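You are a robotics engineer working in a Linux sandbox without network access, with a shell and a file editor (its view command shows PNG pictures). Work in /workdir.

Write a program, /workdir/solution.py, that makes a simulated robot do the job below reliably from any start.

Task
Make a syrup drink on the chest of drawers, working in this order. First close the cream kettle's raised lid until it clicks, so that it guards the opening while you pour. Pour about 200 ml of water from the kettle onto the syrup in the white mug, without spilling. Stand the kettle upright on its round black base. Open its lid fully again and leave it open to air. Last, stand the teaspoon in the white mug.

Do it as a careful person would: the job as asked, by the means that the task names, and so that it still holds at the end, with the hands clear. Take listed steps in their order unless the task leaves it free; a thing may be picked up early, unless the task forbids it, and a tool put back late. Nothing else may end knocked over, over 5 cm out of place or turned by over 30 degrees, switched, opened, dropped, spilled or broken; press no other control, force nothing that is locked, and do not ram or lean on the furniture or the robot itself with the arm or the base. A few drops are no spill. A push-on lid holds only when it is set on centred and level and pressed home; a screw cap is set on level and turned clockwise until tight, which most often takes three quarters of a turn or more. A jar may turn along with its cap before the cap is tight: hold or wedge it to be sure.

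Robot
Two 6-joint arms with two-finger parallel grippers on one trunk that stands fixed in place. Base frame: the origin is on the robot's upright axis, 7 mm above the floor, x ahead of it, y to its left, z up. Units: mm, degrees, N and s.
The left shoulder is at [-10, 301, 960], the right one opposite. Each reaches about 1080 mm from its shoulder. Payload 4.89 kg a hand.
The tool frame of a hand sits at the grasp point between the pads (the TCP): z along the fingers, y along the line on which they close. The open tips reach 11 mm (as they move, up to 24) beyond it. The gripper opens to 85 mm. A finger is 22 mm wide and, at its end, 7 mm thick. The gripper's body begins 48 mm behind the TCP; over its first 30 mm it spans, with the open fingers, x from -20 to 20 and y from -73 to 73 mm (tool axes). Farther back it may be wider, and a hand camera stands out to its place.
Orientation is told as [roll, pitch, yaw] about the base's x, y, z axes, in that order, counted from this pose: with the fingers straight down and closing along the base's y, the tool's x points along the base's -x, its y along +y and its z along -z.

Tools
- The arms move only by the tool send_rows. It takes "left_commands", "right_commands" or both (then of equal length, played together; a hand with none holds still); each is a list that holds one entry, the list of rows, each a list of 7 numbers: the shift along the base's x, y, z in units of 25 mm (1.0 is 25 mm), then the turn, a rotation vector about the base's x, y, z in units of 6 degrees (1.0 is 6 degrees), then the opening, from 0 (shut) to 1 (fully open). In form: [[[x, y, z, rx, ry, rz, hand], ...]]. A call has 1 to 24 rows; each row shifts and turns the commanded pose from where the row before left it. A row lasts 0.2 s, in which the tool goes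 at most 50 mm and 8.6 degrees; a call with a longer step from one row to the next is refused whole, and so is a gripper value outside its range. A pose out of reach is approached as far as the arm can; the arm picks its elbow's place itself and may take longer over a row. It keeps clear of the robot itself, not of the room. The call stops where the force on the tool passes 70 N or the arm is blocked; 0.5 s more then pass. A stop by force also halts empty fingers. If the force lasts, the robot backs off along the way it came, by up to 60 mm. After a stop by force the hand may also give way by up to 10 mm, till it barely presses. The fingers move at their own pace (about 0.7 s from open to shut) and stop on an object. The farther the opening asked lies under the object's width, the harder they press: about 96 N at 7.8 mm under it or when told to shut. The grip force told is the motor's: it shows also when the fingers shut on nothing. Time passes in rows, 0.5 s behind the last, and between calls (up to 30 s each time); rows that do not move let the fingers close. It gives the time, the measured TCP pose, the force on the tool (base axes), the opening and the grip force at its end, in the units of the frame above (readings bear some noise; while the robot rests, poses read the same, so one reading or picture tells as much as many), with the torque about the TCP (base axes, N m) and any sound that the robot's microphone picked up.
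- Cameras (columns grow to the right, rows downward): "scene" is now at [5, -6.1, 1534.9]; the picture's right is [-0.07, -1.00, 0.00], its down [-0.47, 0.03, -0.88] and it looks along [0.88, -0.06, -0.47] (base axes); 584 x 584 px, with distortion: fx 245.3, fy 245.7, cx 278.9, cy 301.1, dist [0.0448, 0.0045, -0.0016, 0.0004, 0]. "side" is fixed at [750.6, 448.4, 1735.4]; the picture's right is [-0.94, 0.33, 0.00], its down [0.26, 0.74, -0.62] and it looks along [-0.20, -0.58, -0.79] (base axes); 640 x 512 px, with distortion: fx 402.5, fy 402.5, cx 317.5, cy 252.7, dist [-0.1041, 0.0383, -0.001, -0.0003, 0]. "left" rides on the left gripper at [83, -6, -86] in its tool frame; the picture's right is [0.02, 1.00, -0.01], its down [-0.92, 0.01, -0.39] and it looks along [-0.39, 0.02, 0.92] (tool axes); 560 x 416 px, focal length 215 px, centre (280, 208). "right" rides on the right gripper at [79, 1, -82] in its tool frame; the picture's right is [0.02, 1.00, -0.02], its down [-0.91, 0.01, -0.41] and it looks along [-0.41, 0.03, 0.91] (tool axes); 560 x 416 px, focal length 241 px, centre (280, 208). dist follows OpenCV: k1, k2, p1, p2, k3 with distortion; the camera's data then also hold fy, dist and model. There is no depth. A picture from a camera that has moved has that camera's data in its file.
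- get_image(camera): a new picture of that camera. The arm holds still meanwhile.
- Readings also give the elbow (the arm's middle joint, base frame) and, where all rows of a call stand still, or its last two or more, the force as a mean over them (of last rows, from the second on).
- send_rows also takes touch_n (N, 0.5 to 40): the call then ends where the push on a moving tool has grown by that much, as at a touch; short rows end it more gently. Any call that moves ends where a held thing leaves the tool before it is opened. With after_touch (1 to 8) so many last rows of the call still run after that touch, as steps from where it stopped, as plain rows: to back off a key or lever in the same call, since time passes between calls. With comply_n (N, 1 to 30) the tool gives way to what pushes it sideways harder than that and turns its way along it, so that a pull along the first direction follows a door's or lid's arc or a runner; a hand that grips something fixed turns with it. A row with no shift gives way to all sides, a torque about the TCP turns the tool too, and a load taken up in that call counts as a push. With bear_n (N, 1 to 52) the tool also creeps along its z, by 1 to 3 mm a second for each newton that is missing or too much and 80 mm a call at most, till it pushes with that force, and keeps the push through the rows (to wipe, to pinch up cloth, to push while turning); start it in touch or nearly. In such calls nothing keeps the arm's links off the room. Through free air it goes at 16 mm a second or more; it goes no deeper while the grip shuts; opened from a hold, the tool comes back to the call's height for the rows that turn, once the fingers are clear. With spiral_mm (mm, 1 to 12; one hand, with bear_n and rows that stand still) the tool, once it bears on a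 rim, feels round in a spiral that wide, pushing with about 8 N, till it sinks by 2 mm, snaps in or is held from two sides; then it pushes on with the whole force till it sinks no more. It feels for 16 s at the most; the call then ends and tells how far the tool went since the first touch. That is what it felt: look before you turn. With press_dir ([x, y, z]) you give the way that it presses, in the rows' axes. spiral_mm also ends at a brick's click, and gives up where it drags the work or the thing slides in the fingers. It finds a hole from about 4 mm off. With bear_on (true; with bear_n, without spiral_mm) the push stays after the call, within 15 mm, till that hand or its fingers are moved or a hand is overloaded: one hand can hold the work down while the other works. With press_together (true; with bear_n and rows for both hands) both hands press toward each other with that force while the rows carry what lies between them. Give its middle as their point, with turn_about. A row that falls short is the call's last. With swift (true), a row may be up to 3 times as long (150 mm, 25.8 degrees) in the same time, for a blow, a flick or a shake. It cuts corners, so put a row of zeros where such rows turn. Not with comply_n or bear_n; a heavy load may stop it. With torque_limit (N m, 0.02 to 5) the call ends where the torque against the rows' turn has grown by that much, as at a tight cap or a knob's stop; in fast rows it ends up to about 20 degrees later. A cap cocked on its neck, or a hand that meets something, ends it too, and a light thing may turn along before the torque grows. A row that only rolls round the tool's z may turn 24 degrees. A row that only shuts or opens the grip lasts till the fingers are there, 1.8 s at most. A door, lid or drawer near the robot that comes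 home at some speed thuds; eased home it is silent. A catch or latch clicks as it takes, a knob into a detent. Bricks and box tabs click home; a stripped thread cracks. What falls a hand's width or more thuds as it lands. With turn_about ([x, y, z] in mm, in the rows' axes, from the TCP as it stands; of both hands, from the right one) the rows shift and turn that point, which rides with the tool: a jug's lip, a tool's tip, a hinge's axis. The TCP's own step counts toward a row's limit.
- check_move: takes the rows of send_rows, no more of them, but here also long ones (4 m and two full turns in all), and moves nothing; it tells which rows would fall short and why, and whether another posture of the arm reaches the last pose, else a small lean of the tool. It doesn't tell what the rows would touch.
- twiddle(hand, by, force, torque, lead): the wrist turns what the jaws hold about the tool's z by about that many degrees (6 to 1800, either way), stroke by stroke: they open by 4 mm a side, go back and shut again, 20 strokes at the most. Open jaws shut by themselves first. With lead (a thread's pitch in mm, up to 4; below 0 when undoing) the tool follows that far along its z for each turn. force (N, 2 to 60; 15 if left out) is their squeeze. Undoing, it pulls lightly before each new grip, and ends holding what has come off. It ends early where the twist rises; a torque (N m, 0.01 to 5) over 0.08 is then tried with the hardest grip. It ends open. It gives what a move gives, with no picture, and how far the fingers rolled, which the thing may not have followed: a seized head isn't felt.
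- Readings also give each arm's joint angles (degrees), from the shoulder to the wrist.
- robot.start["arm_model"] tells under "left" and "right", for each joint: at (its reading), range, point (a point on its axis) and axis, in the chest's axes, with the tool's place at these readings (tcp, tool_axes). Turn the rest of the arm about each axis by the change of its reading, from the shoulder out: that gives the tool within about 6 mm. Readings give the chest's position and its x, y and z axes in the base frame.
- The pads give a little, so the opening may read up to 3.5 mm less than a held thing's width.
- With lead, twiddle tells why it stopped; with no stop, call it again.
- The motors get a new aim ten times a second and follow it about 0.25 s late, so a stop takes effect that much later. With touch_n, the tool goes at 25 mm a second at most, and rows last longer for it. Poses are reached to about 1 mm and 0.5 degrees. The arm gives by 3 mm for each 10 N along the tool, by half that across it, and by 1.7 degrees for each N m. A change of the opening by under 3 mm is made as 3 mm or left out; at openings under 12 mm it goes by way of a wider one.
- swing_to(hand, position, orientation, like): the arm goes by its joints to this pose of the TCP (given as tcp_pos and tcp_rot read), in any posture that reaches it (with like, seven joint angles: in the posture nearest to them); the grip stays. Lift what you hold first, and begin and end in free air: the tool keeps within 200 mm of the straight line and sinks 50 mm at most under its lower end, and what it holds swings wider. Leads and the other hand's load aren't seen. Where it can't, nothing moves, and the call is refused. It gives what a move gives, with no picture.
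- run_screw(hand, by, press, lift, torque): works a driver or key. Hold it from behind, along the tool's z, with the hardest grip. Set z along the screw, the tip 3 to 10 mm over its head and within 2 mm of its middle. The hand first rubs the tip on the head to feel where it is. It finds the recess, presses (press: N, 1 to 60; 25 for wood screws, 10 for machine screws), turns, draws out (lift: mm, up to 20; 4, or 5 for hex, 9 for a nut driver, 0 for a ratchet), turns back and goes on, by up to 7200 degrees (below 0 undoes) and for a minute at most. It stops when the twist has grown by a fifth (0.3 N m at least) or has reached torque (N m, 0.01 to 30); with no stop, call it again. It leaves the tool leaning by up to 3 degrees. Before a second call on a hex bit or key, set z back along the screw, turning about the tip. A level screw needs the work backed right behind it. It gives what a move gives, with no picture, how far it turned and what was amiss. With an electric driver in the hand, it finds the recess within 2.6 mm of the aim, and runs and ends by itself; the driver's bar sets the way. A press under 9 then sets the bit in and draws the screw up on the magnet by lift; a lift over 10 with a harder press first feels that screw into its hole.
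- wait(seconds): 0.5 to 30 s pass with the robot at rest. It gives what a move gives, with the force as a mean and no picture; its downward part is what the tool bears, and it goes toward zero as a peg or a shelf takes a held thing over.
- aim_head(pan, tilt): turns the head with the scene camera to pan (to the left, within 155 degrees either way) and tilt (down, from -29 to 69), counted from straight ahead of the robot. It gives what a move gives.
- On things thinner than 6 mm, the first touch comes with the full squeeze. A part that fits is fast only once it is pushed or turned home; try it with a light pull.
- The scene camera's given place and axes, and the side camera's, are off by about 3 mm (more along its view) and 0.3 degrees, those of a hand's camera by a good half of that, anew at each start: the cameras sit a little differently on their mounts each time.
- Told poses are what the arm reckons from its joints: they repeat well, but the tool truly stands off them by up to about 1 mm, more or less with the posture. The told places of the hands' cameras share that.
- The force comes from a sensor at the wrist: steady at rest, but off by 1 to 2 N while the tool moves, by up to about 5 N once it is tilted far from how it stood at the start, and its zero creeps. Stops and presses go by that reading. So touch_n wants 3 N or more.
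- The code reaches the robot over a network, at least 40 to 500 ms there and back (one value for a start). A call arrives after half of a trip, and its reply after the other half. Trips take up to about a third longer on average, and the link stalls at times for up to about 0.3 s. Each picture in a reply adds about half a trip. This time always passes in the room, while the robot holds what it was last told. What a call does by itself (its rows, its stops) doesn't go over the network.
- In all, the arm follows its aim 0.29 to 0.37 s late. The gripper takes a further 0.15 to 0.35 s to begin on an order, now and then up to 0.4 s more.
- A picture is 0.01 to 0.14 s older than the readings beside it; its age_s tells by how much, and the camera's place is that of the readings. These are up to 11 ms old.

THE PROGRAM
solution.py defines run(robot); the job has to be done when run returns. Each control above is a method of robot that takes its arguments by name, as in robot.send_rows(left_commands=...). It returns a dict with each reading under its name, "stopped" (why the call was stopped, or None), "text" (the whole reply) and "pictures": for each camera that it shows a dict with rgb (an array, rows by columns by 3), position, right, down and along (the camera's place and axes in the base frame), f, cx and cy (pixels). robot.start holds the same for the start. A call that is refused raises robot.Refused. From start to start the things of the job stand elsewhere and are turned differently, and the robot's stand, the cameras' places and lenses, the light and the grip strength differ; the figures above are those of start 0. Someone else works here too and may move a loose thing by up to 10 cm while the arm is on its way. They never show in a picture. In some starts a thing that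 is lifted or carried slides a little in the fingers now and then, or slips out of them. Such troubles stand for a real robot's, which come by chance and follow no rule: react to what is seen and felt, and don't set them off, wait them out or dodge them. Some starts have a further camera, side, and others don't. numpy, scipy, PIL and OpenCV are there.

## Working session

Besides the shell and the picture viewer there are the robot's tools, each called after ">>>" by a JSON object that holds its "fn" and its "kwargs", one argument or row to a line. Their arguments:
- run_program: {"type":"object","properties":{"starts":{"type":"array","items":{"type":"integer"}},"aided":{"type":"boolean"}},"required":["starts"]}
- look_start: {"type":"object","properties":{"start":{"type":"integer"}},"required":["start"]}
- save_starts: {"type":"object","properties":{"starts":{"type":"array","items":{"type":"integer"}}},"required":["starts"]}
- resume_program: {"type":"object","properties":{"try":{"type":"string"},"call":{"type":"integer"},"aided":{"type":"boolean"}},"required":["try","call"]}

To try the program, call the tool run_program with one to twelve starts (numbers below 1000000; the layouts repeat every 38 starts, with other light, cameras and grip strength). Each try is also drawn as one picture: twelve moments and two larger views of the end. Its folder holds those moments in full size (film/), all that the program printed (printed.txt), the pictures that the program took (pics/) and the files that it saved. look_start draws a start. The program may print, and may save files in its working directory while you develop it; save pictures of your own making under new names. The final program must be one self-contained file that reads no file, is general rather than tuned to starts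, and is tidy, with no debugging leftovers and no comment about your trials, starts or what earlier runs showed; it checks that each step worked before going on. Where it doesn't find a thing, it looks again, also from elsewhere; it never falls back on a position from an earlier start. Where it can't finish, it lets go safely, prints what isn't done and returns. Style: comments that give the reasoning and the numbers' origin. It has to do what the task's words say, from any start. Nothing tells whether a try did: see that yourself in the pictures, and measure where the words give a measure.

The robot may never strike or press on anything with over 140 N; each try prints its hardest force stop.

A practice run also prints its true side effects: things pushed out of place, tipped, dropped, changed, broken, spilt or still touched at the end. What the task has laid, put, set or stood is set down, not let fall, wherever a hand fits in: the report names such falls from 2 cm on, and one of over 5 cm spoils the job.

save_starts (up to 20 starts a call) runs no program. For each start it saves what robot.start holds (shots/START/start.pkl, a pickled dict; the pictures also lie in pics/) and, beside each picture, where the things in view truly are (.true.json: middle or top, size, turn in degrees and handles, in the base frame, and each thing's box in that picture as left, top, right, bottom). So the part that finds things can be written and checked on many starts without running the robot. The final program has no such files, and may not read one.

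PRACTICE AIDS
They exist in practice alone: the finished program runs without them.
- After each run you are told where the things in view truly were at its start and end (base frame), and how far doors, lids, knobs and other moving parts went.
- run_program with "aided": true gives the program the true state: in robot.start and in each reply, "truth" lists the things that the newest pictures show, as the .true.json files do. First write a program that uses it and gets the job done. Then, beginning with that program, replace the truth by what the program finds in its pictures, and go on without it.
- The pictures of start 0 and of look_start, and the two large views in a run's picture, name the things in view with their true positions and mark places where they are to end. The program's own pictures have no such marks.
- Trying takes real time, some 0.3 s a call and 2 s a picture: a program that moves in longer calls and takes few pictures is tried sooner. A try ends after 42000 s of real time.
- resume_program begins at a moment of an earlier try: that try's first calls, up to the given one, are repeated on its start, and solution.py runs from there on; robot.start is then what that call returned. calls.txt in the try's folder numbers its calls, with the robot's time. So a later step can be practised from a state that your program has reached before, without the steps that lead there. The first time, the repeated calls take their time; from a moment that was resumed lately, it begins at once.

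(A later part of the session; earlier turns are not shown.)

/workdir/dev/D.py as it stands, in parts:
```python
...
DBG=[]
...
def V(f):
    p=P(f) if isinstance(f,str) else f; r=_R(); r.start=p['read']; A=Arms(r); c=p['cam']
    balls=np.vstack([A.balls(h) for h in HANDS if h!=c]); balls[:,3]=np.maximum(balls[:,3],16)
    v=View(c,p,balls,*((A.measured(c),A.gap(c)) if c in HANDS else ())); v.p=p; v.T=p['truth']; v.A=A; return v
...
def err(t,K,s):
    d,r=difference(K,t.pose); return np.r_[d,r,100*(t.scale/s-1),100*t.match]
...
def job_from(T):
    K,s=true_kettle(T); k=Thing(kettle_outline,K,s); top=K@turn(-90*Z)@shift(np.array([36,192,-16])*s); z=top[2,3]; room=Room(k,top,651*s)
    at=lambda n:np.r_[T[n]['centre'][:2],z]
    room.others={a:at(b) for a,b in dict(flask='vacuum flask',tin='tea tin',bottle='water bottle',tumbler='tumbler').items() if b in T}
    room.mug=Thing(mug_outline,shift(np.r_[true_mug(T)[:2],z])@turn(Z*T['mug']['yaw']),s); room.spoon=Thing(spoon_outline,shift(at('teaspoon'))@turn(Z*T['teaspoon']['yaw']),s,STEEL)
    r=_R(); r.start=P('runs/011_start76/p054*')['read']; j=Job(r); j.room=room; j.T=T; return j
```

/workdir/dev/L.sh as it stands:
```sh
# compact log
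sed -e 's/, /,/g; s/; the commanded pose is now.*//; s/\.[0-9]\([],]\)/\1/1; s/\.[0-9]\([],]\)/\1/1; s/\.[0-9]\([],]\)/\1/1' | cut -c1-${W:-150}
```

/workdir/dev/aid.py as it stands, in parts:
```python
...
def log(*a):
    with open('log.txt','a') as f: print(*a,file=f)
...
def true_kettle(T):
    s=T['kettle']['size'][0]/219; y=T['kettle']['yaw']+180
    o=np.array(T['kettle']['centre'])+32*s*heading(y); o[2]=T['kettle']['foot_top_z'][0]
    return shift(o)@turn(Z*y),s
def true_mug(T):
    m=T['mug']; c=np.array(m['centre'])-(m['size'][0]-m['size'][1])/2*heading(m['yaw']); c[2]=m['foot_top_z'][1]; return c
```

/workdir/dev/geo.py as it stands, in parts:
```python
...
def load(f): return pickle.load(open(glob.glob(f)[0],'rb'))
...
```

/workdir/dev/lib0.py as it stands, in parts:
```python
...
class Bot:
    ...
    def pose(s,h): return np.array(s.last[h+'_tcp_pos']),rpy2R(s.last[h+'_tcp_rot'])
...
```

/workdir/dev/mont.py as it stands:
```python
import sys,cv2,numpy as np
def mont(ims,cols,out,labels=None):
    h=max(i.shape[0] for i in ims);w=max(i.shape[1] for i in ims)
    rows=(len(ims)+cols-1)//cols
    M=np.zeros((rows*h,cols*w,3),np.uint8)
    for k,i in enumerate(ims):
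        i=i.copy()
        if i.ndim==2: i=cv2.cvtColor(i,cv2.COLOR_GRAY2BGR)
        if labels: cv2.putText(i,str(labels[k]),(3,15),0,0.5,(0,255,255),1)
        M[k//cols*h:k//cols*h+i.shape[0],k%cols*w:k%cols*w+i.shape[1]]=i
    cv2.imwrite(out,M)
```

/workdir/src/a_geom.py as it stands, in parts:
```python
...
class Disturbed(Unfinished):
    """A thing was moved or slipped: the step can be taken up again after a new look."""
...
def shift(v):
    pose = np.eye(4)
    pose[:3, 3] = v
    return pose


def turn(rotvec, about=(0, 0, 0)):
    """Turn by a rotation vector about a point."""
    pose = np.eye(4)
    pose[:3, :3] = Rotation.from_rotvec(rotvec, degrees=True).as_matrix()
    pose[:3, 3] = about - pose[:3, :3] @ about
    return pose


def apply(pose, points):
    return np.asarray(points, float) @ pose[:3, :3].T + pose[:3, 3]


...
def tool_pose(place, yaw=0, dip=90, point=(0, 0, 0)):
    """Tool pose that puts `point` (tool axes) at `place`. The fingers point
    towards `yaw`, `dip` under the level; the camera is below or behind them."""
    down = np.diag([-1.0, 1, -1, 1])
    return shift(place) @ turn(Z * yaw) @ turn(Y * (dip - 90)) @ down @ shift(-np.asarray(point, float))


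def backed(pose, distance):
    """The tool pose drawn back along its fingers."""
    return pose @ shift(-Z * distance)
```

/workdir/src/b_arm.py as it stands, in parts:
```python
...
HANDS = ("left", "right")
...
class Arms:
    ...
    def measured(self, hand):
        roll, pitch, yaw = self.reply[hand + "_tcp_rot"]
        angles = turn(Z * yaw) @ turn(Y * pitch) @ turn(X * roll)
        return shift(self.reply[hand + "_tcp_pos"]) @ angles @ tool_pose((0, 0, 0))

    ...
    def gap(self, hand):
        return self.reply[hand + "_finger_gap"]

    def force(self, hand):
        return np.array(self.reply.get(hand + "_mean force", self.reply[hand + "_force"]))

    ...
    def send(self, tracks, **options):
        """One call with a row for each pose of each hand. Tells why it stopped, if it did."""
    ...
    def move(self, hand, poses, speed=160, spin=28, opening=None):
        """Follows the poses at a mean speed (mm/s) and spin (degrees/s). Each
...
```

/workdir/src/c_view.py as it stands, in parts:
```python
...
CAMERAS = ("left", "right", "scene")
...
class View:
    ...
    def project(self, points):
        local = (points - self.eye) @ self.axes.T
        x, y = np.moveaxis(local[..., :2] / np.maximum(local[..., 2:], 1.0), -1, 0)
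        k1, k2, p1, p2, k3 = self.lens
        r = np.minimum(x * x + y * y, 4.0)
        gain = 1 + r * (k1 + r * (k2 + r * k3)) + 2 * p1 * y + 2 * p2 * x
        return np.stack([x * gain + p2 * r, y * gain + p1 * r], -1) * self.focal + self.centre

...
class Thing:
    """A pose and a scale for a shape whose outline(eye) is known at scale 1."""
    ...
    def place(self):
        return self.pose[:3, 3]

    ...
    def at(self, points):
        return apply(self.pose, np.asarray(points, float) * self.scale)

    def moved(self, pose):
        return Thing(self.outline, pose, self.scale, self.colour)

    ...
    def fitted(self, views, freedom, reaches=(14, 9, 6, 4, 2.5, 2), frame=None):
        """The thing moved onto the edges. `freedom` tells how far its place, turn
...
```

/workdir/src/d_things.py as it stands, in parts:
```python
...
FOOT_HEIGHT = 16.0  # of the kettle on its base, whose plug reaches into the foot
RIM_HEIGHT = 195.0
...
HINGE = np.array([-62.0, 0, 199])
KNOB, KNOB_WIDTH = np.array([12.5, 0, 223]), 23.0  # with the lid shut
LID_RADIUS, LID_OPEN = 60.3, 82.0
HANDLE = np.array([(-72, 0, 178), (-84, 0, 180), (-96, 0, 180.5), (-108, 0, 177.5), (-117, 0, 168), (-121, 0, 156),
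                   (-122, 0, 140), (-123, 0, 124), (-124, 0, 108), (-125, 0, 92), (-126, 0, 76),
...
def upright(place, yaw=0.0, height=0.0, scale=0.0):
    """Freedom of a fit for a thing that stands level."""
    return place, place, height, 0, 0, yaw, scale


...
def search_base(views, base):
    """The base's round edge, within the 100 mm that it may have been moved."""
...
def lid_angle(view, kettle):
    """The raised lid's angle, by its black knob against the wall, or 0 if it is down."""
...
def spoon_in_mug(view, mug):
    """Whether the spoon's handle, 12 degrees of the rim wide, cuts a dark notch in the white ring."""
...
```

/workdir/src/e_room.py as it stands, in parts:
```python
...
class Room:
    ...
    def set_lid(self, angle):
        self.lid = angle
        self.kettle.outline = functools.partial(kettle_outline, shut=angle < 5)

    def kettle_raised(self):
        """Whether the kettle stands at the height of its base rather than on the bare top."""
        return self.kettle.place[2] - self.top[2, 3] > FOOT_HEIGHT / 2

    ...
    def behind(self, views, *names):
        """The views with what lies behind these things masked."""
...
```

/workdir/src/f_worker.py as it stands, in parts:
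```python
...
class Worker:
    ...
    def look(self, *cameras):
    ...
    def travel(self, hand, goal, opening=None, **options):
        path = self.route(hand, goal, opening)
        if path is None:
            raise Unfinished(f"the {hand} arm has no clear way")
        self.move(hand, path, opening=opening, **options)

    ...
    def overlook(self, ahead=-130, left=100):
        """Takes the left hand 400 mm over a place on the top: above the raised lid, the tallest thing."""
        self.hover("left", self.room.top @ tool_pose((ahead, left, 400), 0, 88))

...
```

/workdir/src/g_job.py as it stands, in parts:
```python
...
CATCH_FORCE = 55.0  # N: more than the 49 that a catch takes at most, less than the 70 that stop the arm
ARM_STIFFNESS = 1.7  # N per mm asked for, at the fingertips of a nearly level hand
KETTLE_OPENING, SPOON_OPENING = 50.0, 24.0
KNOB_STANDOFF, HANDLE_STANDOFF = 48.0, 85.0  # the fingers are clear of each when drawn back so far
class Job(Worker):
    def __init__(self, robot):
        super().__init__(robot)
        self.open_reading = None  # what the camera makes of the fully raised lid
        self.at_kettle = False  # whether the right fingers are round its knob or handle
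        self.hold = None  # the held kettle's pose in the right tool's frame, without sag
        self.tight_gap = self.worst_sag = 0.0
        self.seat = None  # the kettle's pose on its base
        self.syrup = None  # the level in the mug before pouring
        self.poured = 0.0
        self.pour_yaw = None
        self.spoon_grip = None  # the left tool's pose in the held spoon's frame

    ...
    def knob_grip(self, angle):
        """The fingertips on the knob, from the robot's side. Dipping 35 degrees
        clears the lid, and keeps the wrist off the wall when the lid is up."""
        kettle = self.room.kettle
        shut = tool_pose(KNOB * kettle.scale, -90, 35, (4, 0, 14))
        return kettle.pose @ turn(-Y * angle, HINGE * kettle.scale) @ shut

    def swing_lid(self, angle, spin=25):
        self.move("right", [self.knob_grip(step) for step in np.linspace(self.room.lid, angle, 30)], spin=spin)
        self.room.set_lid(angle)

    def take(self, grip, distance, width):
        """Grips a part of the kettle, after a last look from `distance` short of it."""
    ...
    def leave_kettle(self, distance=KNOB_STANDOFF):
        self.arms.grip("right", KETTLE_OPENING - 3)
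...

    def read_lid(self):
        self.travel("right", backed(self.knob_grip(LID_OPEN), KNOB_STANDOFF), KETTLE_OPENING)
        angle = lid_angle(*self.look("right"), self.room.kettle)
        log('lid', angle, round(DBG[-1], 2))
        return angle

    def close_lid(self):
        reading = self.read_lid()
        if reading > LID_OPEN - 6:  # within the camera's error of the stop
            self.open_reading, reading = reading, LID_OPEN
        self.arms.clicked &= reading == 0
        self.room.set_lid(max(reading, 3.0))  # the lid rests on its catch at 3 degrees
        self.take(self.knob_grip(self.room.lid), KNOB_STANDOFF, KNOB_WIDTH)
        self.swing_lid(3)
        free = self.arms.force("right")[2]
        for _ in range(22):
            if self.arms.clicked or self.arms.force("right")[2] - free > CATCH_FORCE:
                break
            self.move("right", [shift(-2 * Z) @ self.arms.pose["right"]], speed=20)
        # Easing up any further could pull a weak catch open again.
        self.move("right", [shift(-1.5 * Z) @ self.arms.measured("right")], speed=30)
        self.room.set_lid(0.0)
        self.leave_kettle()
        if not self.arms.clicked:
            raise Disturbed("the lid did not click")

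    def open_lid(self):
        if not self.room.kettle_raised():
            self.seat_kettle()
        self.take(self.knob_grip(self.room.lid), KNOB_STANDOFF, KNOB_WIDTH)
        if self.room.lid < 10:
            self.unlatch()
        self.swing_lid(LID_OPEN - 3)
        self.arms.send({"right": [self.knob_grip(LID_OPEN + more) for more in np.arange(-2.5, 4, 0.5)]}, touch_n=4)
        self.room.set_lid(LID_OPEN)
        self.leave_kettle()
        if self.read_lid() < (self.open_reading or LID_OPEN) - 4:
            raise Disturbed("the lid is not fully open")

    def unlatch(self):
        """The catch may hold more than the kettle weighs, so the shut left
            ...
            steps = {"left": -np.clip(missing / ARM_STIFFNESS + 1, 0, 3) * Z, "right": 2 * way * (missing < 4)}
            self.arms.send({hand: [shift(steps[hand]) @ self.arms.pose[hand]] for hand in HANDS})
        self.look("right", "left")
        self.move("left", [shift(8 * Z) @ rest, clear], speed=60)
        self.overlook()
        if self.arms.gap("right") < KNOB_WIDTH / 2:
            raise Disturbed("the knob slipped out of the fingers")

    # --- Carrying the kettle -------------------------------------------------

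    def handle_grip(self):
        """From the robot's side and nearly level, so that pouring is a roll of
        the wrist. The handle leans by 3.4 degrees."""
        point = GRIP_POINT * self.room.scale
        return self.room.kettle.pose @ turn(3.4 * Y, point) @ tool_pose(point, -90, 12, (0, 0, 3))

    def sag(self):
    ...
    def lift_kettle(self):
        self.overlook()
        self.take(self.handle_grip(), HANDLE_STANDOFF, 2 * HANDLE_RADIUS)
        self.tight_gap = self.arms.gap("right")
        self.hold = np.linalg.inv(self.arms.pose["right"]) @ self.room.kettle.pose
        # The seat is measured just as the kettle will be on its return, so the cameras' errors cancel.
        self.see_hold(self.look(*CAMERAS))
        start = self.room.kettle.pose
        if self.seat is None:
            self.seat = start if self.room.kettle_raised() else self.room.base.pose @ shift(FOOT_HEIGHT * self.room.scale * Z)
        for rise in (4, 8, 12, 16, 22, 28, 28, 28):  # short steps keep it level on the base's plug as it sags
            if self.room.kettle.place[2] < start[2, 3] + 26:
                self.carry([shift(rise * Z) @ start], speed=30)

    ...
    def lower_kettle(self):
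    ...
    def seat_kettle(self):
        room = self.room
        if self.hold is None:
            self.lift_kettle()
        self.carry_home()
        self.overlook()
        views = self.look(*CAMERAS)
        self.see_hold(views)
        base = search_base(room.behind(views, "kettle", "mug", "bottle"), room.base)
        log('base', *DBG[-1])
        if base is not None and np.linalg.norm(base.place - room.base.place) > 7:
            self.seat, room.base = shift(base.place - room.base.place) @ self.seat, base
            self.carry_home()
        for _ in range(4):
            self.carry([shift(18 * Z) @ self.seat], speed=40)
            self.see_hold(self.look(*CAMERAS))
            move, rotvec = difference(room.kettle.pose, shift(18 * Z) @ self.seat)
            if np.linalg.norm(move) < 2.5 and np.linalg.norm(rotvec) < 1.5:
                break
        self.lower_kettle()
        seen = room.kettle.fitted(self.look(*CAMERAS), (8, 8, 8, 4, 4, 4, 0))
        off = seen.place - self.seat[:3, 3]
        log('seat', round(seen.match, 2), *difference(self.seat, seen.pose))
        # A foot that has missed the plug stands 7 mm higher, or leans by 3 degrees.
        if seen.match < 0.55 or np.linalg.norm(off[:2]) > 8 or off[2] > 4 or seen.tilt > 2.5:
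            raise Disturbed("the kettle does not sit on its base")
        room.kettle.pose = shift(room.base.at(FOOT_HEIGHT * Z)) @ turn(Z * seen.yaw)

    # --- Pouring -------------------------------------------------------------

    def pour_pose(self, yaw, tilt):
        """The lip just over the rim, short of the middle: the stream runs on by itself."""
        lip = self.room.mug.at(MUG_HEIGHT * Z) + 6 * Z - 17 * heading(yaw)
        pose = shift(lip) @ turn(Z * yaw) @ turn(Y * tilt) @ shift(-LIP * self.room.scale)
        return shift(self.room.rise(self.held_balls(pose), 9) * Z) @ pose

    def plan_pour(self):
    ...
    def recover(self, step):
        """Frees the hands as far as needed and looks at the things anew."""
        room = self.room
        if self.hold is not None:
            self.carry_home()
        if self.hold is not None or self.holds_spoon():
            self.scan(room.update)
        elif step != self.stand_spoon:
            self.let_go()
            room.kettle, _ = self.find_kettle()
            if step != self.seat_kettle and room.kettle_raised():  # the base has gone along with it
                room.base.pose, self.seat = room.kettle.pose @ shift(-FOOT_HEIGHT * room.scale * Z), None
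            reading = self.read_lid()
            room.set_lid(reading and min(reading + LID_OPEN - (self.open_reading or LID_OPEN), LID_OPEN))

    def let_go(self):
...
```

>>> {"fn": "run_program", "kwargs": {
  "starts": [124,128,129,136,140,141,142,143,144,145],
  "aided": true
}}

```text
start 124: the program ran to its end; ended at 120 s after 75 calls; force stops 0; side effects: none; picture: runs/015_start124/film.png
truly, at the start (base frame, mm): kettle lid middle [746.0, -224.0, 1110.0], turned to 82.0 degrees (shut 0.0, open 82.0); kettle middle [745.0, -202.0, 947.0], turned -87.0 degrees; mug middle [672.0, 7.0, 879.0], turned 123.0 degrees; kettle base middle [743.0, -170.0, 842.0], turned -87.0 degrees; teaspoon middle [695.0, 385.0, 838.0], turned 0.0 degrees
truly, at the end (base frame, mm): kettle lid middle [745.0, -219.0, 1110.0], turned to 81.9 degrees (shut 0.0, open 82.0); kettle middle [744.0, -196.0, 947.0], turned -87.0 degrees; mug middle [672.0, 7.0, 879.0], turned 123.0 degrees; kettle base middle [743.0, -170.0, 842.0], turned -87.0 degrees; teaspoon middle [695.0, 385.0, 838.0], turned 0.0 degrees
truly, parts that move: kettle lid turns from 0 (shut) to 82 (open) degrees: 82 at the start, -0 to 82 on the way, 81.9 at the end; kettle switch turns from 0 (shut) to 14 (open) degrees: 0 at the start, 0 to 0 on the way, 0 at the end; top chest drawer slides from 0 (shut) to 352 (open) mm: 0 at the start, 0 to 0 on the way, 0 at the end

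start 128: the program ran to its end; ended at 100 s after 66 calls; force stops 0; side effects: none; picture: runs/015_start128/film.png
truly, at the start (base frame, mm): kettle lid middle [792.0, -190.0, 1055.0], turned to 82.0 degrees (shut 0.0, open 82.0); kettle middle [791.0, -169.0, 901.0], turned -88.0 degrees; mug middle [743.0, 47.0, 836.0], turned -23.0 degrees; kettle base middle [789.0, -138.0, 800.0], turned -88.0 degrees; teaspoon middle [787.0, 323.0, 796.0], turned -121.0 degrees
truly, at the end (base frame, mm): kettle lid middle [792.0, -189.0, 1056.0], turned to 82.0 degrees (shut 0.0, open 82.0); kettle middle [790.0, -167.0, 901.0], turned -87.0 degrees; mug middle [743.0, 47.0, 836.0], turned -23.0 degrees; kettle base middle [789.0, -138.0, 800.0], turned -88.0 degrees; teaspoon middle [787.0, 323.0, 796.0], turned -121.0 degrees
truly, parts that move: kettle lid turns from 0 (shut) to 82 (open) degrees: 82 at the start, -0 to 82 on the way, 82 at the end; kettle switch turns from 0 (shut) to 14 (open) degrees: 0 at the start, 0 to 0 on the way, 0 at the end; top chest drawer slides from 0 (shut) to 336 (open) mm: 0 at the start, 0 to 0 on the way, 0 at the end

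start 129: the program ran to its end; ended at 115 s after 69 calls; force stops 0; side effects: none; picture: runs/015_start129/film.png
truly, at the start (base frame, mm): kettle lid middle [759.0, -300.0, 1070.0], turned to 82.0 degrees (shut 0.0, open 82.0); kettle middle [759.0, -278.0, 912.0], turned -92.0 degrees; mug middle [737.0, -22.0, 845.0], turned 148.0 degrees; kettle base middle [760.0, -247.0, 809.0], turned -92.0 degrees; teaspoon middle [648.0, 291.0, 805.0], turned 5.0 degrees
truly, at the end (base frame, mm): kettle lid middle [759.0, -300.0, 1070.0], turned to 82.0 degrees (shut 0.0, open 82.0); kettle middle [759.0, -278.0, 912.0], turned -91.0 degrees; mug middle [737.0, -22.0, 845.0], turned 148.0 degrees; kettle base middle [760.0, -247.0, 809.0], turned -92.0 degrees; teaspoon middle [648.0, 291.0, 805.0], turned 5.0 degrees
truly, parts that move: kettle lid turns from 0 (shut) to 82 (open) degrees: 82 at the start, -0 to 82 on the way, 82 at the end; kettle switch turns from 0 (shut) to 14 (open) degrees: 0 at the start, 0 to 0 on the way, 0 at the end; top chest drawer slides from 0 (shut) to 343 (open) mm: 0 at the start, 0 to 0 on the way, 0 at the end

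start 136: the program ran to its end; ended at 121 s after 78 calls; force stops 0; side effects: none; picture: runs/015_start136/film.png
truly, at the start (base frame, mm): kettle lid middle [796.0, -228.0, 1089.0], turned to 82.0 degrees (shut 0.0, open 82.0); kettle middle [795.0, -206.0, 927.0], turned -88.0 degrees; mug middle [828.0, 62.0, 860.0], turned -88.0 degrees; kettle base middle [794.0, -174.0, 823.0], turned -88.0 degrees; teaspoon middle [807.0, 358.0, 818.0], turned -56.0 degrees
truly, at the end (base frame, mm): kettle lid middle [795.0, -226.0, 1089.0], turned to 82.0 degrees (shut 0.0, open 82.0); kettle middle [794.0, -204.0, 928.0], turned -87.0 degrees; mug middle [828.0, 62.0, 860.0], turned -88.0 degrees; kettle base middle [793.0, -174.0, 823.0], turned -88.0 degrees; teaspoon middle [807.0, 358.0, 818.0], turned -56.0 degrees
truly, parts that move: kettle lid turns from 0 (shut) to 82 (open) degrees: 82 at the start, -0 to 82 on the way, 82 at the end; kettle switch turns from 0 (shut) to 14 (open) degrees: 0 at the start, 0 to 0 on the way, 0 at the end; top chest drawer slides from 0 (shut) to 350 (open) mm: 0 at the start, 0 to 0 on the way, 0 at the end

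start 140: the program ran to its end; ended at 124 s after 66 calls; force stops 0; side effects: none; picture: runs/015_start140/film.png
truly, at the start (base frame, mm): kettle lid middle [777.0, -306.0, 1107.0], turned to 82.0 degrees (shut 0.0, open 82.0); kettle middle [780.0, -284.0, 944.0], turned -97.0 degrees; mug middle [800.0, -76.0, 875.0], turned -95.0 degrees; kettle base middle [783.0, -252.0, 838.0], turned -97.0 degrees; teaspoon middle [729.0, 270.0, 834.0], turned 90.0 degrees
truly, at the end (base frame, mm): kettle lid middle [776.0, -301.0, 1107.0], turned to 81.8 degrees (shut 0.0, open 82.0); kettle middle [778.0, -279.0, 944.0], turned -96.0 degrees; mug middle [800.0, -76.0, 875.0], turned -95.0 degrees; kettle base middle [783.0, -252.0, 838.0], turned -97.0 degrees; teaspoon middle [729.0, 270.0, 834.0], turned 90.0 degrees
truly, parts that move: kettle lid turns from 0 (shut) to 82 (open) degrees: 82 at the start, -0 to 82 on the way, 81.8 at the end; kettle switch turns from 0 (shut) to 14 (open) degrees: 0 at the start, 0 to 0 on the way, 0 at the end; top chest drawer slides from 0 (shut) to 353 (open) mm: 0 at the start, 0 to 0 on the way, 0 at the end

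start 141: the program ran to its end; ended at 121 s after 68 calls; force stops 0; side effects: none; picture: runs/015_start141/film.png
truly, at the start (base frame, mm): kettle lid middle [737.0, -281.0, 1056.0], turned to 82.0 degrees (shut 0.0, open 82.0); kettle middle [736.0, -260.0, 900.0], turned -90.0 degrees; mug middle [735.0, -44.0, 835.0], turned 68.0 degrees; kettle base middle [736.0, -229.0, 799.0], turned -90.0 degrees; teaspoon middle [854.0, 170.0, 795.0], turned -167.0 degrees; tumbler middle [624.0, 62.0, 833.0], turned -138.0 degrees
truly, at the end (base frame, mm): kettle lid middle [736.0, -277.0, 1056.0], turned to 82.0 degrees (shut 0.0, open 82.0); kettle middle [735.0, -255.0, 900.0], turned -90.0 degrees; mug middle [735.0, -44.0, 835.0], turned 68.0 degrees; kettle base middle [737.0, -229.0, 799.0], turned -90.0 degrees; teaspoon middle [854.0, 170.0, 795.0], turned -167.0 degrees
truly, parts that move: kettle lid turns from 0 (shut) to 82 (open) degrees: 82 at the start, -0 to 82 on the way, 82 at the end; kettle switch turns from 0 (shut) to 14 (open) degrees: 0 at the start, 0 to 0 on the way, 0 at the end; top chest drawer slides from 0 (shut) to 337 (open) mm: 0 at the start, 0 to 0 on the way, 0 at the end

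start 142: the program ran to its end; ended at 119 s after 64 calls; force stops 0; side effects: none; picture: runs/015_start142/film.png
truly, at the start (base frame, mm): kettle lid middle [755.0, -201.0, 1090.0], turned to 82.0 degrees (shut 0.0, open 82.0); kettle middle [754.0, -179.0, 929.0], turned -89.0 degrees; mug middle [713.0, 60.0, 861.0], turned -56.0 degrees; kettle base middle [754.0, -147.0, 824.0], turned -89.0 degrees; teaspoon middle [765.0, 376.0, 820.0], turned 94.0 degrees
truly, at the end (base frame, mm): kettle lid middle [753.0, -199.0, 1090.0], turned to 82.0 degrees (shut 0.0, open 82.0); kettle middle [752.0, -176.0, 929.0], turned -88.0 degrees; mug middle [713.0, 60.0, 861.0], turned -56.0 degrees; kettle base middle [754.0, -147.0, 824.0], turned -89.0 degrees; teaspoon middle [765.0, 376.0, 820.0], turned 94.0 degrees
truly, parts that move: kettle lid turns from 0 (shut) to 82 (open) degrees: 82 at the start, -0 to 82 on the way, 82 at the end; kettle switch turns from 0 (shut) to 14 (open) degrees: 0 at the start, 0 to 0 on the way, 0 at the end; top chest drawer slides from 0 (shut) to 350 (open) mm: 0 at the start, 0 to 0 on the way, 0 at the end

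start 143: the program ran to its end; ended at 93 s after 63 calls; force stops 0; side effects: none; picture: runs/015_start143/film.png
truly, at the start (base frame, mm): kettle lid middle [726.0, -305.0, 1063.0], turned to 82.0 degrees (shut 0.0, open 82.0); kettle middle [727.0, -283.0, 904.0], turned -95.0 degrees; mug middle [629.0, -50.0, 838.0], turned -173.0 degrees; kettle base middle [730.0, -252.0, 802.0], turned -95.0 degrees; teaspoon middle [774.0, 220.0, 798.0], turned 22.0 degrees; kettle switch middle [629.0, -299.0, 828.0], turned to 0.0 degrees (shut 0.0, open 14.0)
truly, at the end (base frame, mm): kettle lid middle [726.0, -305.0, 1063.0], turned to 81.9 degrees (shut 0.0, open 82.0); kettle middle [727.0, -284.0, 904.0], turned -95.0 degrees; mug middle [629.0, -50.0, 838.0], turned -173.0 degrees; kettle base middle [730.0, -252.0, 802.0], turned -95.0 degrees; teaspoon middle [774.0, 220.0, 798.0], turned 22.0 degrees
truly, parts that move: kettle lid turns from 0 (shut) to 82 (open) degrees: 82 at the start, -0 to 82 on the way, 81.9 at the end; kettle switch turns from 0 (shut) to 14 (open) degrees: 0 at the start, 0 to 0 on the way, 0 at the end; top chest drawer slides from 0 (shut) to 343 (open) mm: 0 at the start, 0 to 0 on the way, 0 at the end

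start 144: the program ran to its end; ended at 111 s after 65 calls; force stops 0; side effects: none; picture: runs/015_start144/film.png
truly, at the start (base frame, mm): kettle lid middle [707.0, -293.0, 1076.0], turned to 82.0 degrees (shut 0.0, open 82.0); kettle middle [708.0, -271.0, 918.0], turned -94.0 degrees; mug middle [597.0, -43.0, 851.0], turned -7.0 degrees; kettle base middle [710.0, -240.0, 815.0], turned -94.0 degrees; teaspoon middle [592.0, 245.0, 811.0], turned 90.0 degrees; flask cup middle [861.0, 73.0, 1036.0], turned -106.0 degrees; tumbler middle [693.0, 110.0, 850.0], turned -89.0 degrees; kettle switch middle [610.0, -288.0, 842.0], turned to 0.0 degrees (shut 0.0, open 14.0)
truly, at the end (base frame, mm): kettle lid middle [706.0, -292.0, 1076.0], turned to 81.9 degrees (shut 0.0, open 82.0); kettle middle [707.0, -271.0, 918.0], turned -94.0 degrees; mug middle [597.0, -43.0, 851.0], turned -7.0 degrees; kettle base middle [710.0, -240.0, 815.0], turned -94.0 degrees; teaspoon middle [592.0, 245.0, 811.0], turned 90.0 degrees
truly, parts that move: kettle lid turns from 0 (shut) to 82 (open) degrees: 82 at the start, -0 to 82 on the way, 81.9 at the end; kettle switch turns from 0 (shut) to 14 (open) degrees: 0 at the start, 0 to 0 on the way, 0 at the end; top chest drawer slides from 0 (shut) to 343 (open) mm: 0 at the start, 0 to 0 on the way, 0 at the end

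start 145: the program ran to its end; ended at 96 s after 62 calls; force stops 0; side effects: none; picture: runs/015_start145/film.png
truly, at the start (base frame, mm): kettle lid middle [810.0, -168.0, 1066.0], turned to 82.0 degrees (shut 0.0, open 82.0); kettle middle [807.0, -147.0, 908.0], turned -85.0 degrees; mug middle [781.0, 67.0, 842.0], turned -172.0 degrees; kettle base middle [804.0, -115.0, 806.0], turned -85.0 degrees; teaspoon middle [669.0, 341.0, 801.0], turned 23.0 degrees
truly, at the end (base frame, mm): kettle lid middle [810.0, -163.0, 1066.0], turned to 81.9 degrees (shut 0.0, open 82.0); kettle middle [807.0, -142.0, 908.0], turned -85.0 degrees; mug middle [781.0, 67.0, 842.0], turned -172.0 degrees; kettle base middle [804.0, -116.0, 806.0], turned -85.0 degrees; teaspoon middle [669.0, 341.0, 801.0], turned 23.0 degrees
truly, parts that move: kettle lid turns from 0 (shut) to 82 (open) degrees: 82 at the start, -0 to 82 on the way, 81.9 at the end; kettle switch turns from 0 (shut) to 14 (open) degrees: 0 at the start, 0 to 0 on the way, 0 at the end; top chest drawer slides from 0 (shut) to 343 (open) mm: 0 at the start, 0 to 0 on the way, 0 at the end
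```

```bash
cd /workdir && for d in runs/015*; do echo "$(basename $d) $(grep -B1 -m1 click $d/log.txt | sed -e 's/.*F \(\[[^]]*\]\) g \([0-9.]* [0-9]*\).*/\1 \2/' | tr '\n' ' ')"; grep '^pull' $d/log.txt | awk '{printf "%s/%s/%s ", $2,$3,$4} END{print ""}'; cat $d/printed.txt; done; awk '/== open_lid/{c++} c>=1' runs/015_start124/log.txt | sh dev/L.sh | grep -v '^pull' | head -60
```

```text
015_start124 [2.9, 5.0, 46.6] 23.5 63 [3.0, 7.2, 45.7] 24.0 62 
-0.2/4.5/-0.1 2.1/10.6/-0.0 7.2/10.7/0.1 14.7/11.2/0.3 18.3/17.8/0.3 22.6/19.4/0.5 26.2/24.4/0.5 31.4/28.3/0.7 31.9/34.8/0.9 33.8/35.8/1.4 38.6/34.1/1.7 38.7/39.3/1.7 4.8/40.1/22.4 
015_start128 [2.7, 4.9, 26.8] 23.2 50 [2.9, 7.1, 26.1] 23.2 51 
0.7/4.5/0.0 5.5/11.0/0.5 9.7/11.2/0.8 13.0/11.6/0.9 16.1/12.9/1.0 19.3/19.3/1.1 22.6/21.9/1.2 26.3/25.4/1.3 30.0/27.9/1.5 1.7/30.4/20.3 
015_start129 [4.5, 5.0, 32.8] 23.6 32 [4.9, 5.0, 35.4] 23.6 32 
0.7/3.9/0.0 0.5/7.4/0.0 4.2/11.2/0.0 7.6/11.7/0.1 11.5/11.8/0.2 13.5/11.7/0.3 17.4/15.7/0.5 2.4/19.0/11.5 
015_start136 [4.0, 1.3, 48.0] 23.9 20 [4.2, 3.5, 49.2] 23.9 20 
0.6/2.2/0.1 0.8/9.0/-0.2 4.5/8.6/-0.0 10.6/11.0/0.1 12.5/12.6/0.3 17.9/12.3/0.7 18.5/17.4/0.8 21.3/21.8/0.8 23.7/24.1/1.0 27.7/24.0/1.1 31.4/31.6/1.3 33.9/31.4/1.3 6.1/36.6/20.6 
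015_start140 [3.0, 4.8, 25.4] 23.6 68 [1.0, 5.5, 28.1] 23.6 68 
-0.4/4.1/-0.0 4.7/9.5/-0.0 7.3/9.7/0.1 11.3/9.6/0.3 12.6/13.2/0.4 16.4/15.0/0.5 11.0/16.5/6.9 12.9/16.2/7.4 15.1/16.5/8.1 10.8/18.4/13.5 
015_start141 [-0.1, -1.3, 25.0] 22.3 93 [0.5, -1.1, 29.4] 22.3 92 
-0.5/1.4/0.0 -0.6/8.1/0.0 4.8/10.8/0.1 5.8/11.2/0.1 9.0/10.5/0.3 12.8/10.6/0.4 18.1/14.5/0.7 13.3/20.1/4.7 16.5/20.3/5.7 16.4/20.2/7.5 16.1/19.9/10.5 
015_start142 [5.5, 5.6, 30.8] 23.1 66 [6.5, 7.8, 30.0] 23.1 66 
-0.5/4.6/0.0 3.3/10.7/0.2 7.2/10.2/0.1 12.2/11.0/0.6 15.8/13.6/0.7 19.3/19.3/0.9 7.9/20.6/10.6 
015_start143 [4.3, 5.9, 12.2] 22.6 70 [4.2, 6.2, 15.9] 22.6 70 
0.0/7.6/0.0 4.5/9.6/0.3 5.9/10.1/0.7 9.5/9.8/1.8 10.5/11.6/3.2 12.7/13.6/4.2 14.2/14.0/5.5 14.8/15.4/6.1 15.8/17.3/8.9 14.8/16.5/11.5 
015_start144 [3.7, 6.1, 24.1] 22.8 82 [3.3, 5.6, 26.5] 22.8 82 
-0.4/4.8/0.0 7.9/9.4/-0.0 14.4/9.8/0.7 7.5/15.8/3.5 11.4/15.4/3.7 14.9/15.8/4.2 15.8/17.6/6.0 16.0/18.0/7.7 16.3/17.5/9.2 
015_start145 [1.0, 3.2, 16.9] 23.5 33 [0.8, 4.2, 15.5] 23.5 33 
-0.2/4.3/0.0 3.5/9.9/0.1 7.5/10.2/0.2 8.7/10.1/0.3 11.8/10.0/0.5 5.4/15.3/6.5 7.4/14.1/7.6 7.1/14.0/10.6 
== open_lid
  #43 66.3 r [692,-159,1115] F [-0.4,2.1,2.0] g 50.5 0
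take 0.83 [-3.6 -0.3  0]
  #47 69.1 r [731,-157,1088] F [-0.6,2.7,2.3] g 50.5 0
  #48 71.2 r [731,-157,1088] F [-0.96,3.88,2.2] g 23.5 63
rests [21,20,19,20,15,22,21,22,20,18,19,20,8,21,7]
  #49 76.2 l [717,-51,1103] F [1.4,1.7,0.1] g 0.0 50
  #50 78.2 l [719,-95,1073] F [1.7,1.5,-0.2] g 0.0 50
  #51 79.4 l [719,-95,1067] F [2.7,-0.1,4.3] g 0.0 50
  #52 80.5 l [719,-95,1066] F [1.2,1.2,10.4] g 0.0 51
  #52 80.5 r [731,-157,1088] F [-0.5,3.9,0.6] g 23.5 63
  #53 81.6 l [719,-96,1066] F [0.5,-0.3,10.5] g 0.0 53
  #53 81.6 r [731,-158,1088] F [-3.9,1.5,-4.5] g 23.5 63
  #54 82.8 l [719,-96,1066] F [1.6,-3.2,11.0] g 0.0 52
  #54 82.8 r [731,-158,1088] F [-1.6,5.6,-12.0] g 23.5 63
  #55 83.9 l [719,-96,1066] F [1.7,-0.8,17.6] g 0.0 52
  #55 83.9 r [731,-158,1088] F [-3.3,4.8,-15.6] g 23.5 63
  #56 85.0 l [719,-97,1066] F [2.6,-3.9,19.2] g 0.0 53
  #56 85.0 r [731,-158,1088] F [-0.5,8.2,-19.9] g 23.5 63
  #57 86.0 l [719,-97,1066] F [0.6,-3.5,24.2] g 0.0 53
  #57 86.0 r [731,-159,1088] F [-1.1,8.7,-23.5] g 23.5 62
  #58 87.1 l [719,-97,1066] F [3.0,-5.1,28.1] g 0.0 53
  #58 87.1 r [731,-158,1088] F [-2.7,10.3,-28.7] g 23.5 63
  #59 88.2 l [719,-97,1066] F [3.1,-3.3,34.6] g 0.0 53
  #59 88.2 r [731,-159,1088] F [-3.5,11.2,-29.2] g 23.5 63
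  #60 89.3 l [719,-97,1066] F [3.7,-4.4,35.6] g 0.0 53
  #60 89.3 r [731,-159,1088] F [-2.5,12.2,-31.1] g 23.5 63
  #61 90.4 l [718,-97,1066] F [3.4,-7.2,33.9] g 0.0 53
  #61 90.4 r [731,-159,1089] F [-3.3,13.5,-35.9] g 23.5 63
  #62 91.5 l [719,-97,1066] F [2.6,-7.1,39.1] g 0.0 52
  #62 91.5 r [731,-159,1089] F [-2.3,13.6,-36.0] g 23.5 62
  #63 92.8 l [718,-95,1066] F [2.4,-0.8,39.9] g 0.0 50
  #63 92.8 r [731,-164,1109] F [0.8,1.9,-2.1] g 23.5 62
  #66 95.8 l [717,-51,1103] F [1.3,1.3,-0.4] g 0.0 50
  #67 100.8 l [632,123,1231] F [0.7,-0.3,0.0] g 85.2 0
  #68 105.1 r [735,-253,1133] F [-3.5,1.8,-0.6] g 23.5 63
  #69 106.0 r [735,-253,1133] F [0.1,5.4,1.6] g 23.5 63 stopped in row 1 (right hand): the force on the tool changed by as much as was asked; the 
  #70 107.7 r [735,-253,1133] F [-1.27,3.02,2.2] g 47.2 0
  #71 109.4 r [697,-281,1138] F [-1.5,3.6,2.1] g 47.2 0
  #72 111.2 r [699,-286,1136] F [-1.2,3.3,2.4] g 50.5 0
lid 78.0 0.9
== clear_hands
  #74 114.8 l [419,380,1279] F [0.6,0.2,-0.1] g 85.2 0
  #75 119.9 r [400,-379,1280] F [-0.2,-0.7,0.1] g 85.2 0
```

```bash
cd /workdir && python3 - <<'E'
exec(open('/workdir/dev/D.py').read())
for d in sorted(glob.glob('runs/015*')):
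    out=[]
    for f in sorted(glob.glob(d+'/p*right_[co]*.pkl')):
        T=pickle.load(open(f,'rb'))['truth']; k=T['kettle']
        if not out: c0=np.array(k['centre'])
        out.append(f"{(np.array(k['centre'])-c0).astype(int).tolist()} t{k['tilt']} L{T['kettle lid']['now']}")
    print(d[-3:],' | '.join(out[2:]))
E
```

```text
124 [-1, -1, 0] t0 L-0.0 | [0, -3, 3] t1 L13.7 | [-1, 6, 0] t0 L81.9
128 [-1, 0, 0] t0 L-0.0 | [1, -2, 1] t1 L12.6 | [-1, 2, 0] t0 L82.0
129 [0, -1, 0] t0 L-0.0 | [0, -1, 0] t0 L7.8 | [0, 0, 0] t0 L82.0
136 [-1, -1, 1] t0 L-0.0 | [0, -3, 2] t1 L13.0 | [-1, 2, 1] t0 L82.0
140 [-1, -1, 0] t0 L-0.0 | [-1, -2, 0] t0 L9.9 | [-2, 5, 0] t0 L81.8
141 [-1, -1, 0] t0 L-0.0 | [-1, -2, 1] t1 L6.7 | [-1, 5, 0] t0 L82.0
142 [-1, -1, 0] t0 L-0.0 | [-1, -3, 0] t0 L6.6 | [-2, 3, 0] t0 L82.0
143 [0, -3, 0] t0 L-0.0 | [0, -11, 6] t3 L5.8 | [0, -1, 0] t0 L81.9
144 [-1, -1, 0] t0 L-0.0 | [0, -6, 4] t3 L5.1 | [-1, 0, 0] t0 L81.9
145 [1, 0, 0] t0 L-0.0 | [0, -1, 0] t0 L6.8 | [0, 5, 0] t0 L81.9
```

```bash
cd /workdir && python3 - <<'E'
exec(open('/workdir/dev/D.py').read())
for d in sorted(glob.glob('runs/015*'))+['runs/014_start116']:
    fs=sorted(glob.glob(d+'/p*surve.pkl'))[:6]
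    vs=[V('/workdir/'+f) for f in fs]; j=job_from(vs[-1].T); room=j.room
    room.base.pose=shift(np.r_[np.array(vs[-1].T['kettle base']['centre'][:2])-room.base.place[:2],0])@room.base.pose
    m=room.behind(vs,'kettle','mug','bottle')
    b=search_base(m,room.base.moved(shift([30,50,0])@room.base.pose)); first=DBG[-1][0]
    k=room.kettle.fitted(vs,upright(8,3,3))
    # last lid picture
    v=V('/workdir/'+sorted(glob.glob(d+'/p*right_open*.pkl'))[-1]); K,s=true_kettle(v.T)
    k2=room.kettle.fitted([v],upright(8,3,1)); k3=room.kettle.fitted([v],(8,8,8,4,4,4,0))
    print(d[-3:],round(first,2),b and (round(b.match,2),(b.place-room.base.place)[:2]),(k.place-room.kettle.place)[:2],'| lid view',err(k2,K,s)[[0,1,2,7]],err(k3,K,s)[[0,1,2,3,4]],lid_angle(v,k2),lid_angle(v,Thing(0,K,s)))
E
```

```text
124 0.19 None [-1.2 -1.1] | lid view [-1.4  0.5  0.3 84.3] [-5.6 -0.5  1.4 -0.3  0.9] 82.5 81.5
128 0.24 None [-1.  -0.9] | lid view [-1.5  1.2  0.1 85.7] [-1.5  1.7  0.4  0.3 -0.1] 82.5 81.5
129 0.2 (np.float64(0.67), array([ 3.4, -5.1])) [ 1.  -1.3] | lid view [-1.6 -1.6  0.2 89.4] [-4.7 -2.1  0.9 -0.2  0.9] 82.0 83.0
136 0.23 None [-0.6 -2.7] | lid view [-5.1 -2.1 -0.6 78. ] [-8.5 -3.4  1.2 -0.5  0.8] 83.0 83.5
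140 0.24 (np.float64(0.67), array([ 0.8, -1.6])) [-0.6 -1. ] | lid view [-0.1  0.8  0.5 79.6] [-4.5 -0.4  3.  -0.6  0.8] 82.0 81.5
141 0.31 None [ 0.4 -0.4] | lid view [-1.4  0.1  0.5 74.4] [-4.4 -1.9  2.5 -0.8  0.8] 82.0 82.0
142 0.22 None [ 1.6 -2.5] | lid view [ 0.2 -3.4 -0.1 85.7] [-3.3 -5.2 -0.3 -0.8  0.7] 82.0 84.5
143 0.23 None [-0.  -2.7] | lid view [-3.7  0.5 -0.3 87.1] [-7.5  0.1 -0.8 -0.2  1.1] 82.5 82.0
144 0.18 (np.float64(0.66), array([0.6, 2.6])) [ 1.  -1.5] | lid view [ 0.9 -0.9 -0.1 87.5] [-0.5 -0.9 -0.6  0.   0.4] 82.5 83.5
145 0.28 (np.float64(0.68), array([ 1.6, -5.7])) [ 0.1 -0.9] | lid view [-2.6  0.4  0.4 88.3] [-6.8 -0.5  1.9 -0.2  1.2] 82.5 81.5
116 0.23 (np.float64(0.7), array([ 4.1, -4.2])) [-0.5  0.4] | lid view [-6.7 -1.6  5.4 83.3] [-3.9  1.4 10.1  1.5 -0.9] 87.0 0.0
```

```bash
cd /workdir && python3 - <<'E'
p='src/g_job.py'; s=open(p).read()
a=s.index("    def read_lid(self):"); b=s.index("    # --- Carrying the kettle")
s=s[:a]+'''    def read_lid(self):
        self.travel("right", backed(self.knob_grip(LID_OPEN), KNOB_STANDOFF), KETTLE_OPENING)
        view, = self.look("right")
        angle = lid_angle(view, self.room.kettle.fitted([view], upright(8, 3, 1)))
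        log('lid', angle, round(DBG[-1], 2))
        self.room.set_lid(LID_OPEN if angle > LID_OPEN - 3.5 else angle)  # within the camera's error of the stop

    def close_lid(self):
        self.read_lid()
        self.arms.clicked &= self.room.lid == 0
        self.take(self.knob_grip(self.room.lid), KNOB_STANDOFF, KNOB_WIDTH)
        self.swing_lid(min(self.room.lid, LID_AJAR))
        free = self.arms.force("right")[2]
        for _ in range(22):
            if self.arms.clicked or self.arms.force("right")[2] - free > CATCH_FORCE:
                break
            self.move("right", [shift(-2 * Z) @ self.arms.pose["right"]], speed=20)
        # Easing up any further could pull a weak catch open again.
        self.move("right", [shift(-1.5 * Z) @ self.arms.measured("right")], speed=30)
        self.room.set_lid(0.0)
        self.leave_kettle()
        if not self.arms.clicked:
            raise Disturbed("the lid did not click")

    def open_lid(self):
        if not self.room.kettle_raised():
            self.seat_kettle()
        if self.room.lid < LID_OPEN:
            self.take(self.knob_grip(self.room.lid), KNOB_STANDOFF, KNOB_WIDTH)
            if self.room.lid == 0:
                self.unlatch()
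            self.swing_lid(LID_OPEN - 6)
            self.arms.send({"right": [self.knob_grip(LID_OPEN + more) for more in np.arange(-5.5, 4, 0.5)]}, touch_n=4)
            self.leave_kettle()
            self.read_lid()
        if self.room.lid < LID_OPEN:
            raise Disturbed("the lid is not fully open")
        if not self.kettle_seated():
            self.seat_kettle()
            self.read_lid()
            raise Disturbed("the kettle had come off its base")

    def unlatch(self):
        """The catch may hold five times the kettle's weight. So the shut left fingers
        bear on the spout, just clear of the lid, as hard as the knob is pulled."""
        kettle = self.room.kettle
        rests = [kettle.pose @ tool_pose(np.array([70, 12, RIM_HEIGHT]) * kettle.scale, yaw, dip, (11, 0, 16))
                 for dip in (22, 28, 38) for yaw in (180, 170, -170, 160, -160)]
        rest = max(rests, key=lambda pose: min(self.gap("left", pose, 0, ("kettle",)), 15))
        log('rests', [round(max(-99, self.gap("left", pose, 0, ("kettle",)))) for pose in rests])
        clear = shift(15 * Z) @ backed(rest, 50)
        self.travel("left", clear, 0)
        self.move("left", [shift(8 * Z) @ rest], speed=60)
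        free, start = {hand: self.arms.force(hand)[2] for hand in HANDS}, self.arms.measured("right")[2, 3]
        self.move("left", [rest], speed=20)
        for _ in range(40):
            press, pull = self.arms.force("left")[2] - free["left"], free["right"] - self.arms.force("right")[2]
            risen, sunk = self.arms.measured("right")[2, 3] - start, rest[2, 3] - self.arms.measured("left")[2, 3]
            log('pull', round(pull, 1), round(press, 1), round(risen, 1), round(sunk, 1))
            if risen > 4 or sunk > 8 or pull > CATCH_FORCE:  # while the catch holds, the knob gives 2 mm at most
                break
            missing = max(pull, 8) - press
            steps = {"left": -np.clip(1 + missing / ARM_STIFFNESS, 0, 3), "right": 2 if missing < 4 else 0}
            self.arms.send({hand: [shift(steps[hand] * Z) @ self.arms.pose[hand]] for hand in HANDS})
        self.look("right")
        self.move("right", [shift(Z) @ self.arms.measured("right")], speed=30)
        self.move("left", [shift(8 * Z) @ rest], speed=60)
        self.move("left", [clear], speed=80)
        self.room.set_lid(max(np.degrees(risen / (KNOB - HINGE)[0]), 0))
        self.swing_lid(self.room.lid + 4)
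        log('freed', free["right"] - self.arms.force("right")[2])
        if self.arms.gap("right") < KNOB_WIDTH / 2 or free["right"] - self.arms.force("right")[2] > 7:
            self.swing_lid(0)
            raise Disturbed("the catch did not open")
        self.overlook()
        self.look("right")

'''+s[b:]
s=s.replace('''        self.open_reading = None  # what the camera makes of the fully raised lid
''','')
a=s.index("        self.lower_kettle()\n        seen = room.kettle.fitted"); b=s.index("    # --- Pouring")
s=s[:a]+'''        self.lower_kettle()
        if not self.kettle_seated():
            raise Disturbed("the kettle does not sit on its base")

    def kettle_seated(self):
        """On the plug, the foot has 6 mm of play. Beside it, it stands 7 mm higher or leans by 3 degrees."""
        room = self.room
        seen = room.kettle.fitted(self.look(*CAMERAS), (8, 8, 8, 4, 4, 4, 0))
        off = seen.at(100 * Z) - apply(room.seat() if self.seat is None else self.seat, 100 * room.scale * Z)
        log('seat', round(seen.match, 2), off, round(seen.tilt, 1))
        seated = seen.match > 0.55 and np.linalg.norm(off[:2]) < 10 and off[2] < 4 and seen.tilt < 2.5
        room.kettle.pose = shift(room.seat()[:3, 3]) @ turn(Z * seen.yaw) if seated else seen.pose
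        return seated

'''+s[b:]
s=s.replace("self.seat = start if self.room.kettle_raised() else self.room.base.pose @ shift(FOOT_HEIGHT * self.room.scale * Z)","self.seat = start if self.room.kettle_raised() else self.room.seat()")
s=s.replace('''            if step != self.seat_kettle and room.kettle_raised():  # the base has gone along with it
                room.base.pose, self.seat = room.kettle.pose @ shift(-FOOT_HEIGHT * room.scale * Z), None
            reading = self.read_lid()
            room.set_lid(reading and min(reading + LID_OPEN - (self.open_reading or LID_OPEN), LID_OPEN))
''','''            elsewhere = np.linalg.norm(room.kettle.place - room.seat()[:3, 3]) > 15
            if elsewhere and room.kettle_raised() and room.kettle.tilt < 1:  # the base has gone along with it
                room.base.pose, self.seat = room.kettle.pose @ shift(-FOOT_HEIGHT * room.scale * Z), None
            self.read_lid()
''')
s=s.replace("ARM_STIFFNESS = 1.7","ARM_STIFFNESS = 1.7")
open(p,'w').write(s)
p='src/d_things.py'; s=open(p).read()
s=s.replace("LID_RADIUS, LID_OPEN = 60.3, 82.0\n","LID_RADIUS, LID_OPEN, LID_AJAR = 60.3, 82.0, 3.0  # ajar, it rests on its catch\n")
open(p,'w').write(s)
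E
grep -v '^  #' runs/014_start122/log.txt | sed -n '/stand_spoon/,$p' | head -30; grep -h 'in mug' runs/01[34]*/log.txt | cut -c1-12 | tr '\n' ' '; ls runs/014_start122/*stand* | head -16 | xargs -n1 basename | tr '\n' ' '
```

```text
== stand_spoon
grip [-31.8   0.   25.9] [0.24, 0.0, -0.97] 1 61
spoon 0.84 [ 0.3 -0.4 -0. ] [-0.  -0.  -1.1]
spoon 0.84 [ 0.6 -0.1 -0.1] [-0. -0.  0.]
mug 0.84 [-0.9 -5.2  0. ]
mug 0.78 [ 2.5 -2.7  0. ]
== stand_spoon
grip [-31.8   0.   25.9] [0.24, 0.0, -0.97] -1 81
spoon 0.25 [ 2.8  0.8 -0.1] [ 0.  -0.   0.6]
== stand_spoon
grip [-31.8   0.   25.9] [0.24, 0.0, -0.97] -1 84
spoon 0.2 [-1.2  0.   0.2] [-0.  -0.   0.1]
== stand_spoon
grip [-31.8   0.   25.9] [0.24, 0.0, -0.97] -1 82
spoon 0.18 [-2.9 -0.7 -0. ] [-0.  0.  1.]
== stand_spoon
grip [-31.8   0.   25.9] [0.24, 0.0, -0.97] -1 82
spoon 0.39 [ 3.7  0.4 -0.1] [ 0.  -0.   0.9]
== clear_hands
in mug 0.422 in mug 0.709 in mug 0.640 in mug 0.420 in mug 0.328 in mug 1.254 in mug 0.350 in mug 0.645 in mug 0.547 in mug 0.472 in mug 0.399 p168_left_stand.pkl p170_left_stand.pkl p173_left_stand.pkl p175_left_stand.pkl p183_left_stand.pkl p184_right_stand.pkl p185_scene_stand.pkl p187_left_stand.pkl p188_right_stand.pkl p189_scene_stand.pkl p195_left_stand.pkl p197_left_stand.pkl p200_left_stand.pkl p202_left_stand.pkl p204_left_stand.pkl p206_left_stand.pkl 
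```

```bash
cd /workdir && python3 - <<'E'
p='src/e_room.py'; s=open(p).read()
s=s.replace('''    def kettle_raised(self):''','''    def seat(self):
        """Where the kettle stands on its base."""
        return self.base.pose @ shift(FOOT_HEIGHT * self.scale * Z)

    def kettle_raised(self):''')
open(p,'w').write(s)
exec(open('/workdir/dev/D.py').read())
ims=[];lab=[]
fs=['runs/014_start122/p195*','runs/014_start122/p197*']+[sorted(glob.glob(f'runs/014_start{n}/p*left_stand.pkl'))[-1] for n in (116,121,125,127,135,137)]
for f in fs:
    v=V(f); s=v.T['kettle base']['size'][0]/179; m=v.T['mug']; c=true_mug(v.T); c[2]=m['foot_top_z'][0]
    mug=Thing(mug_outline,shift(c),s).fitted([v],upright(6)); r=spoon_in_mug(v,mug)
    q=v.project(mug.at(95*Z)); im=cv2.getRectSubPix(v.p['rgb'][...,::-1].copy(),(110,110),tuple(q.tolist()))
    ims.append(cv2.resize(im,None,fx=3,fy=3,interpolation=cv2.INTER_CUBIC)); lab.append(f'{f[14:22]} {DBG[-1]:.2f} {mug.match:.2f}')
mont(ims,4,'/tmp/k.png',lab)
E
```

```text
(no output)
```

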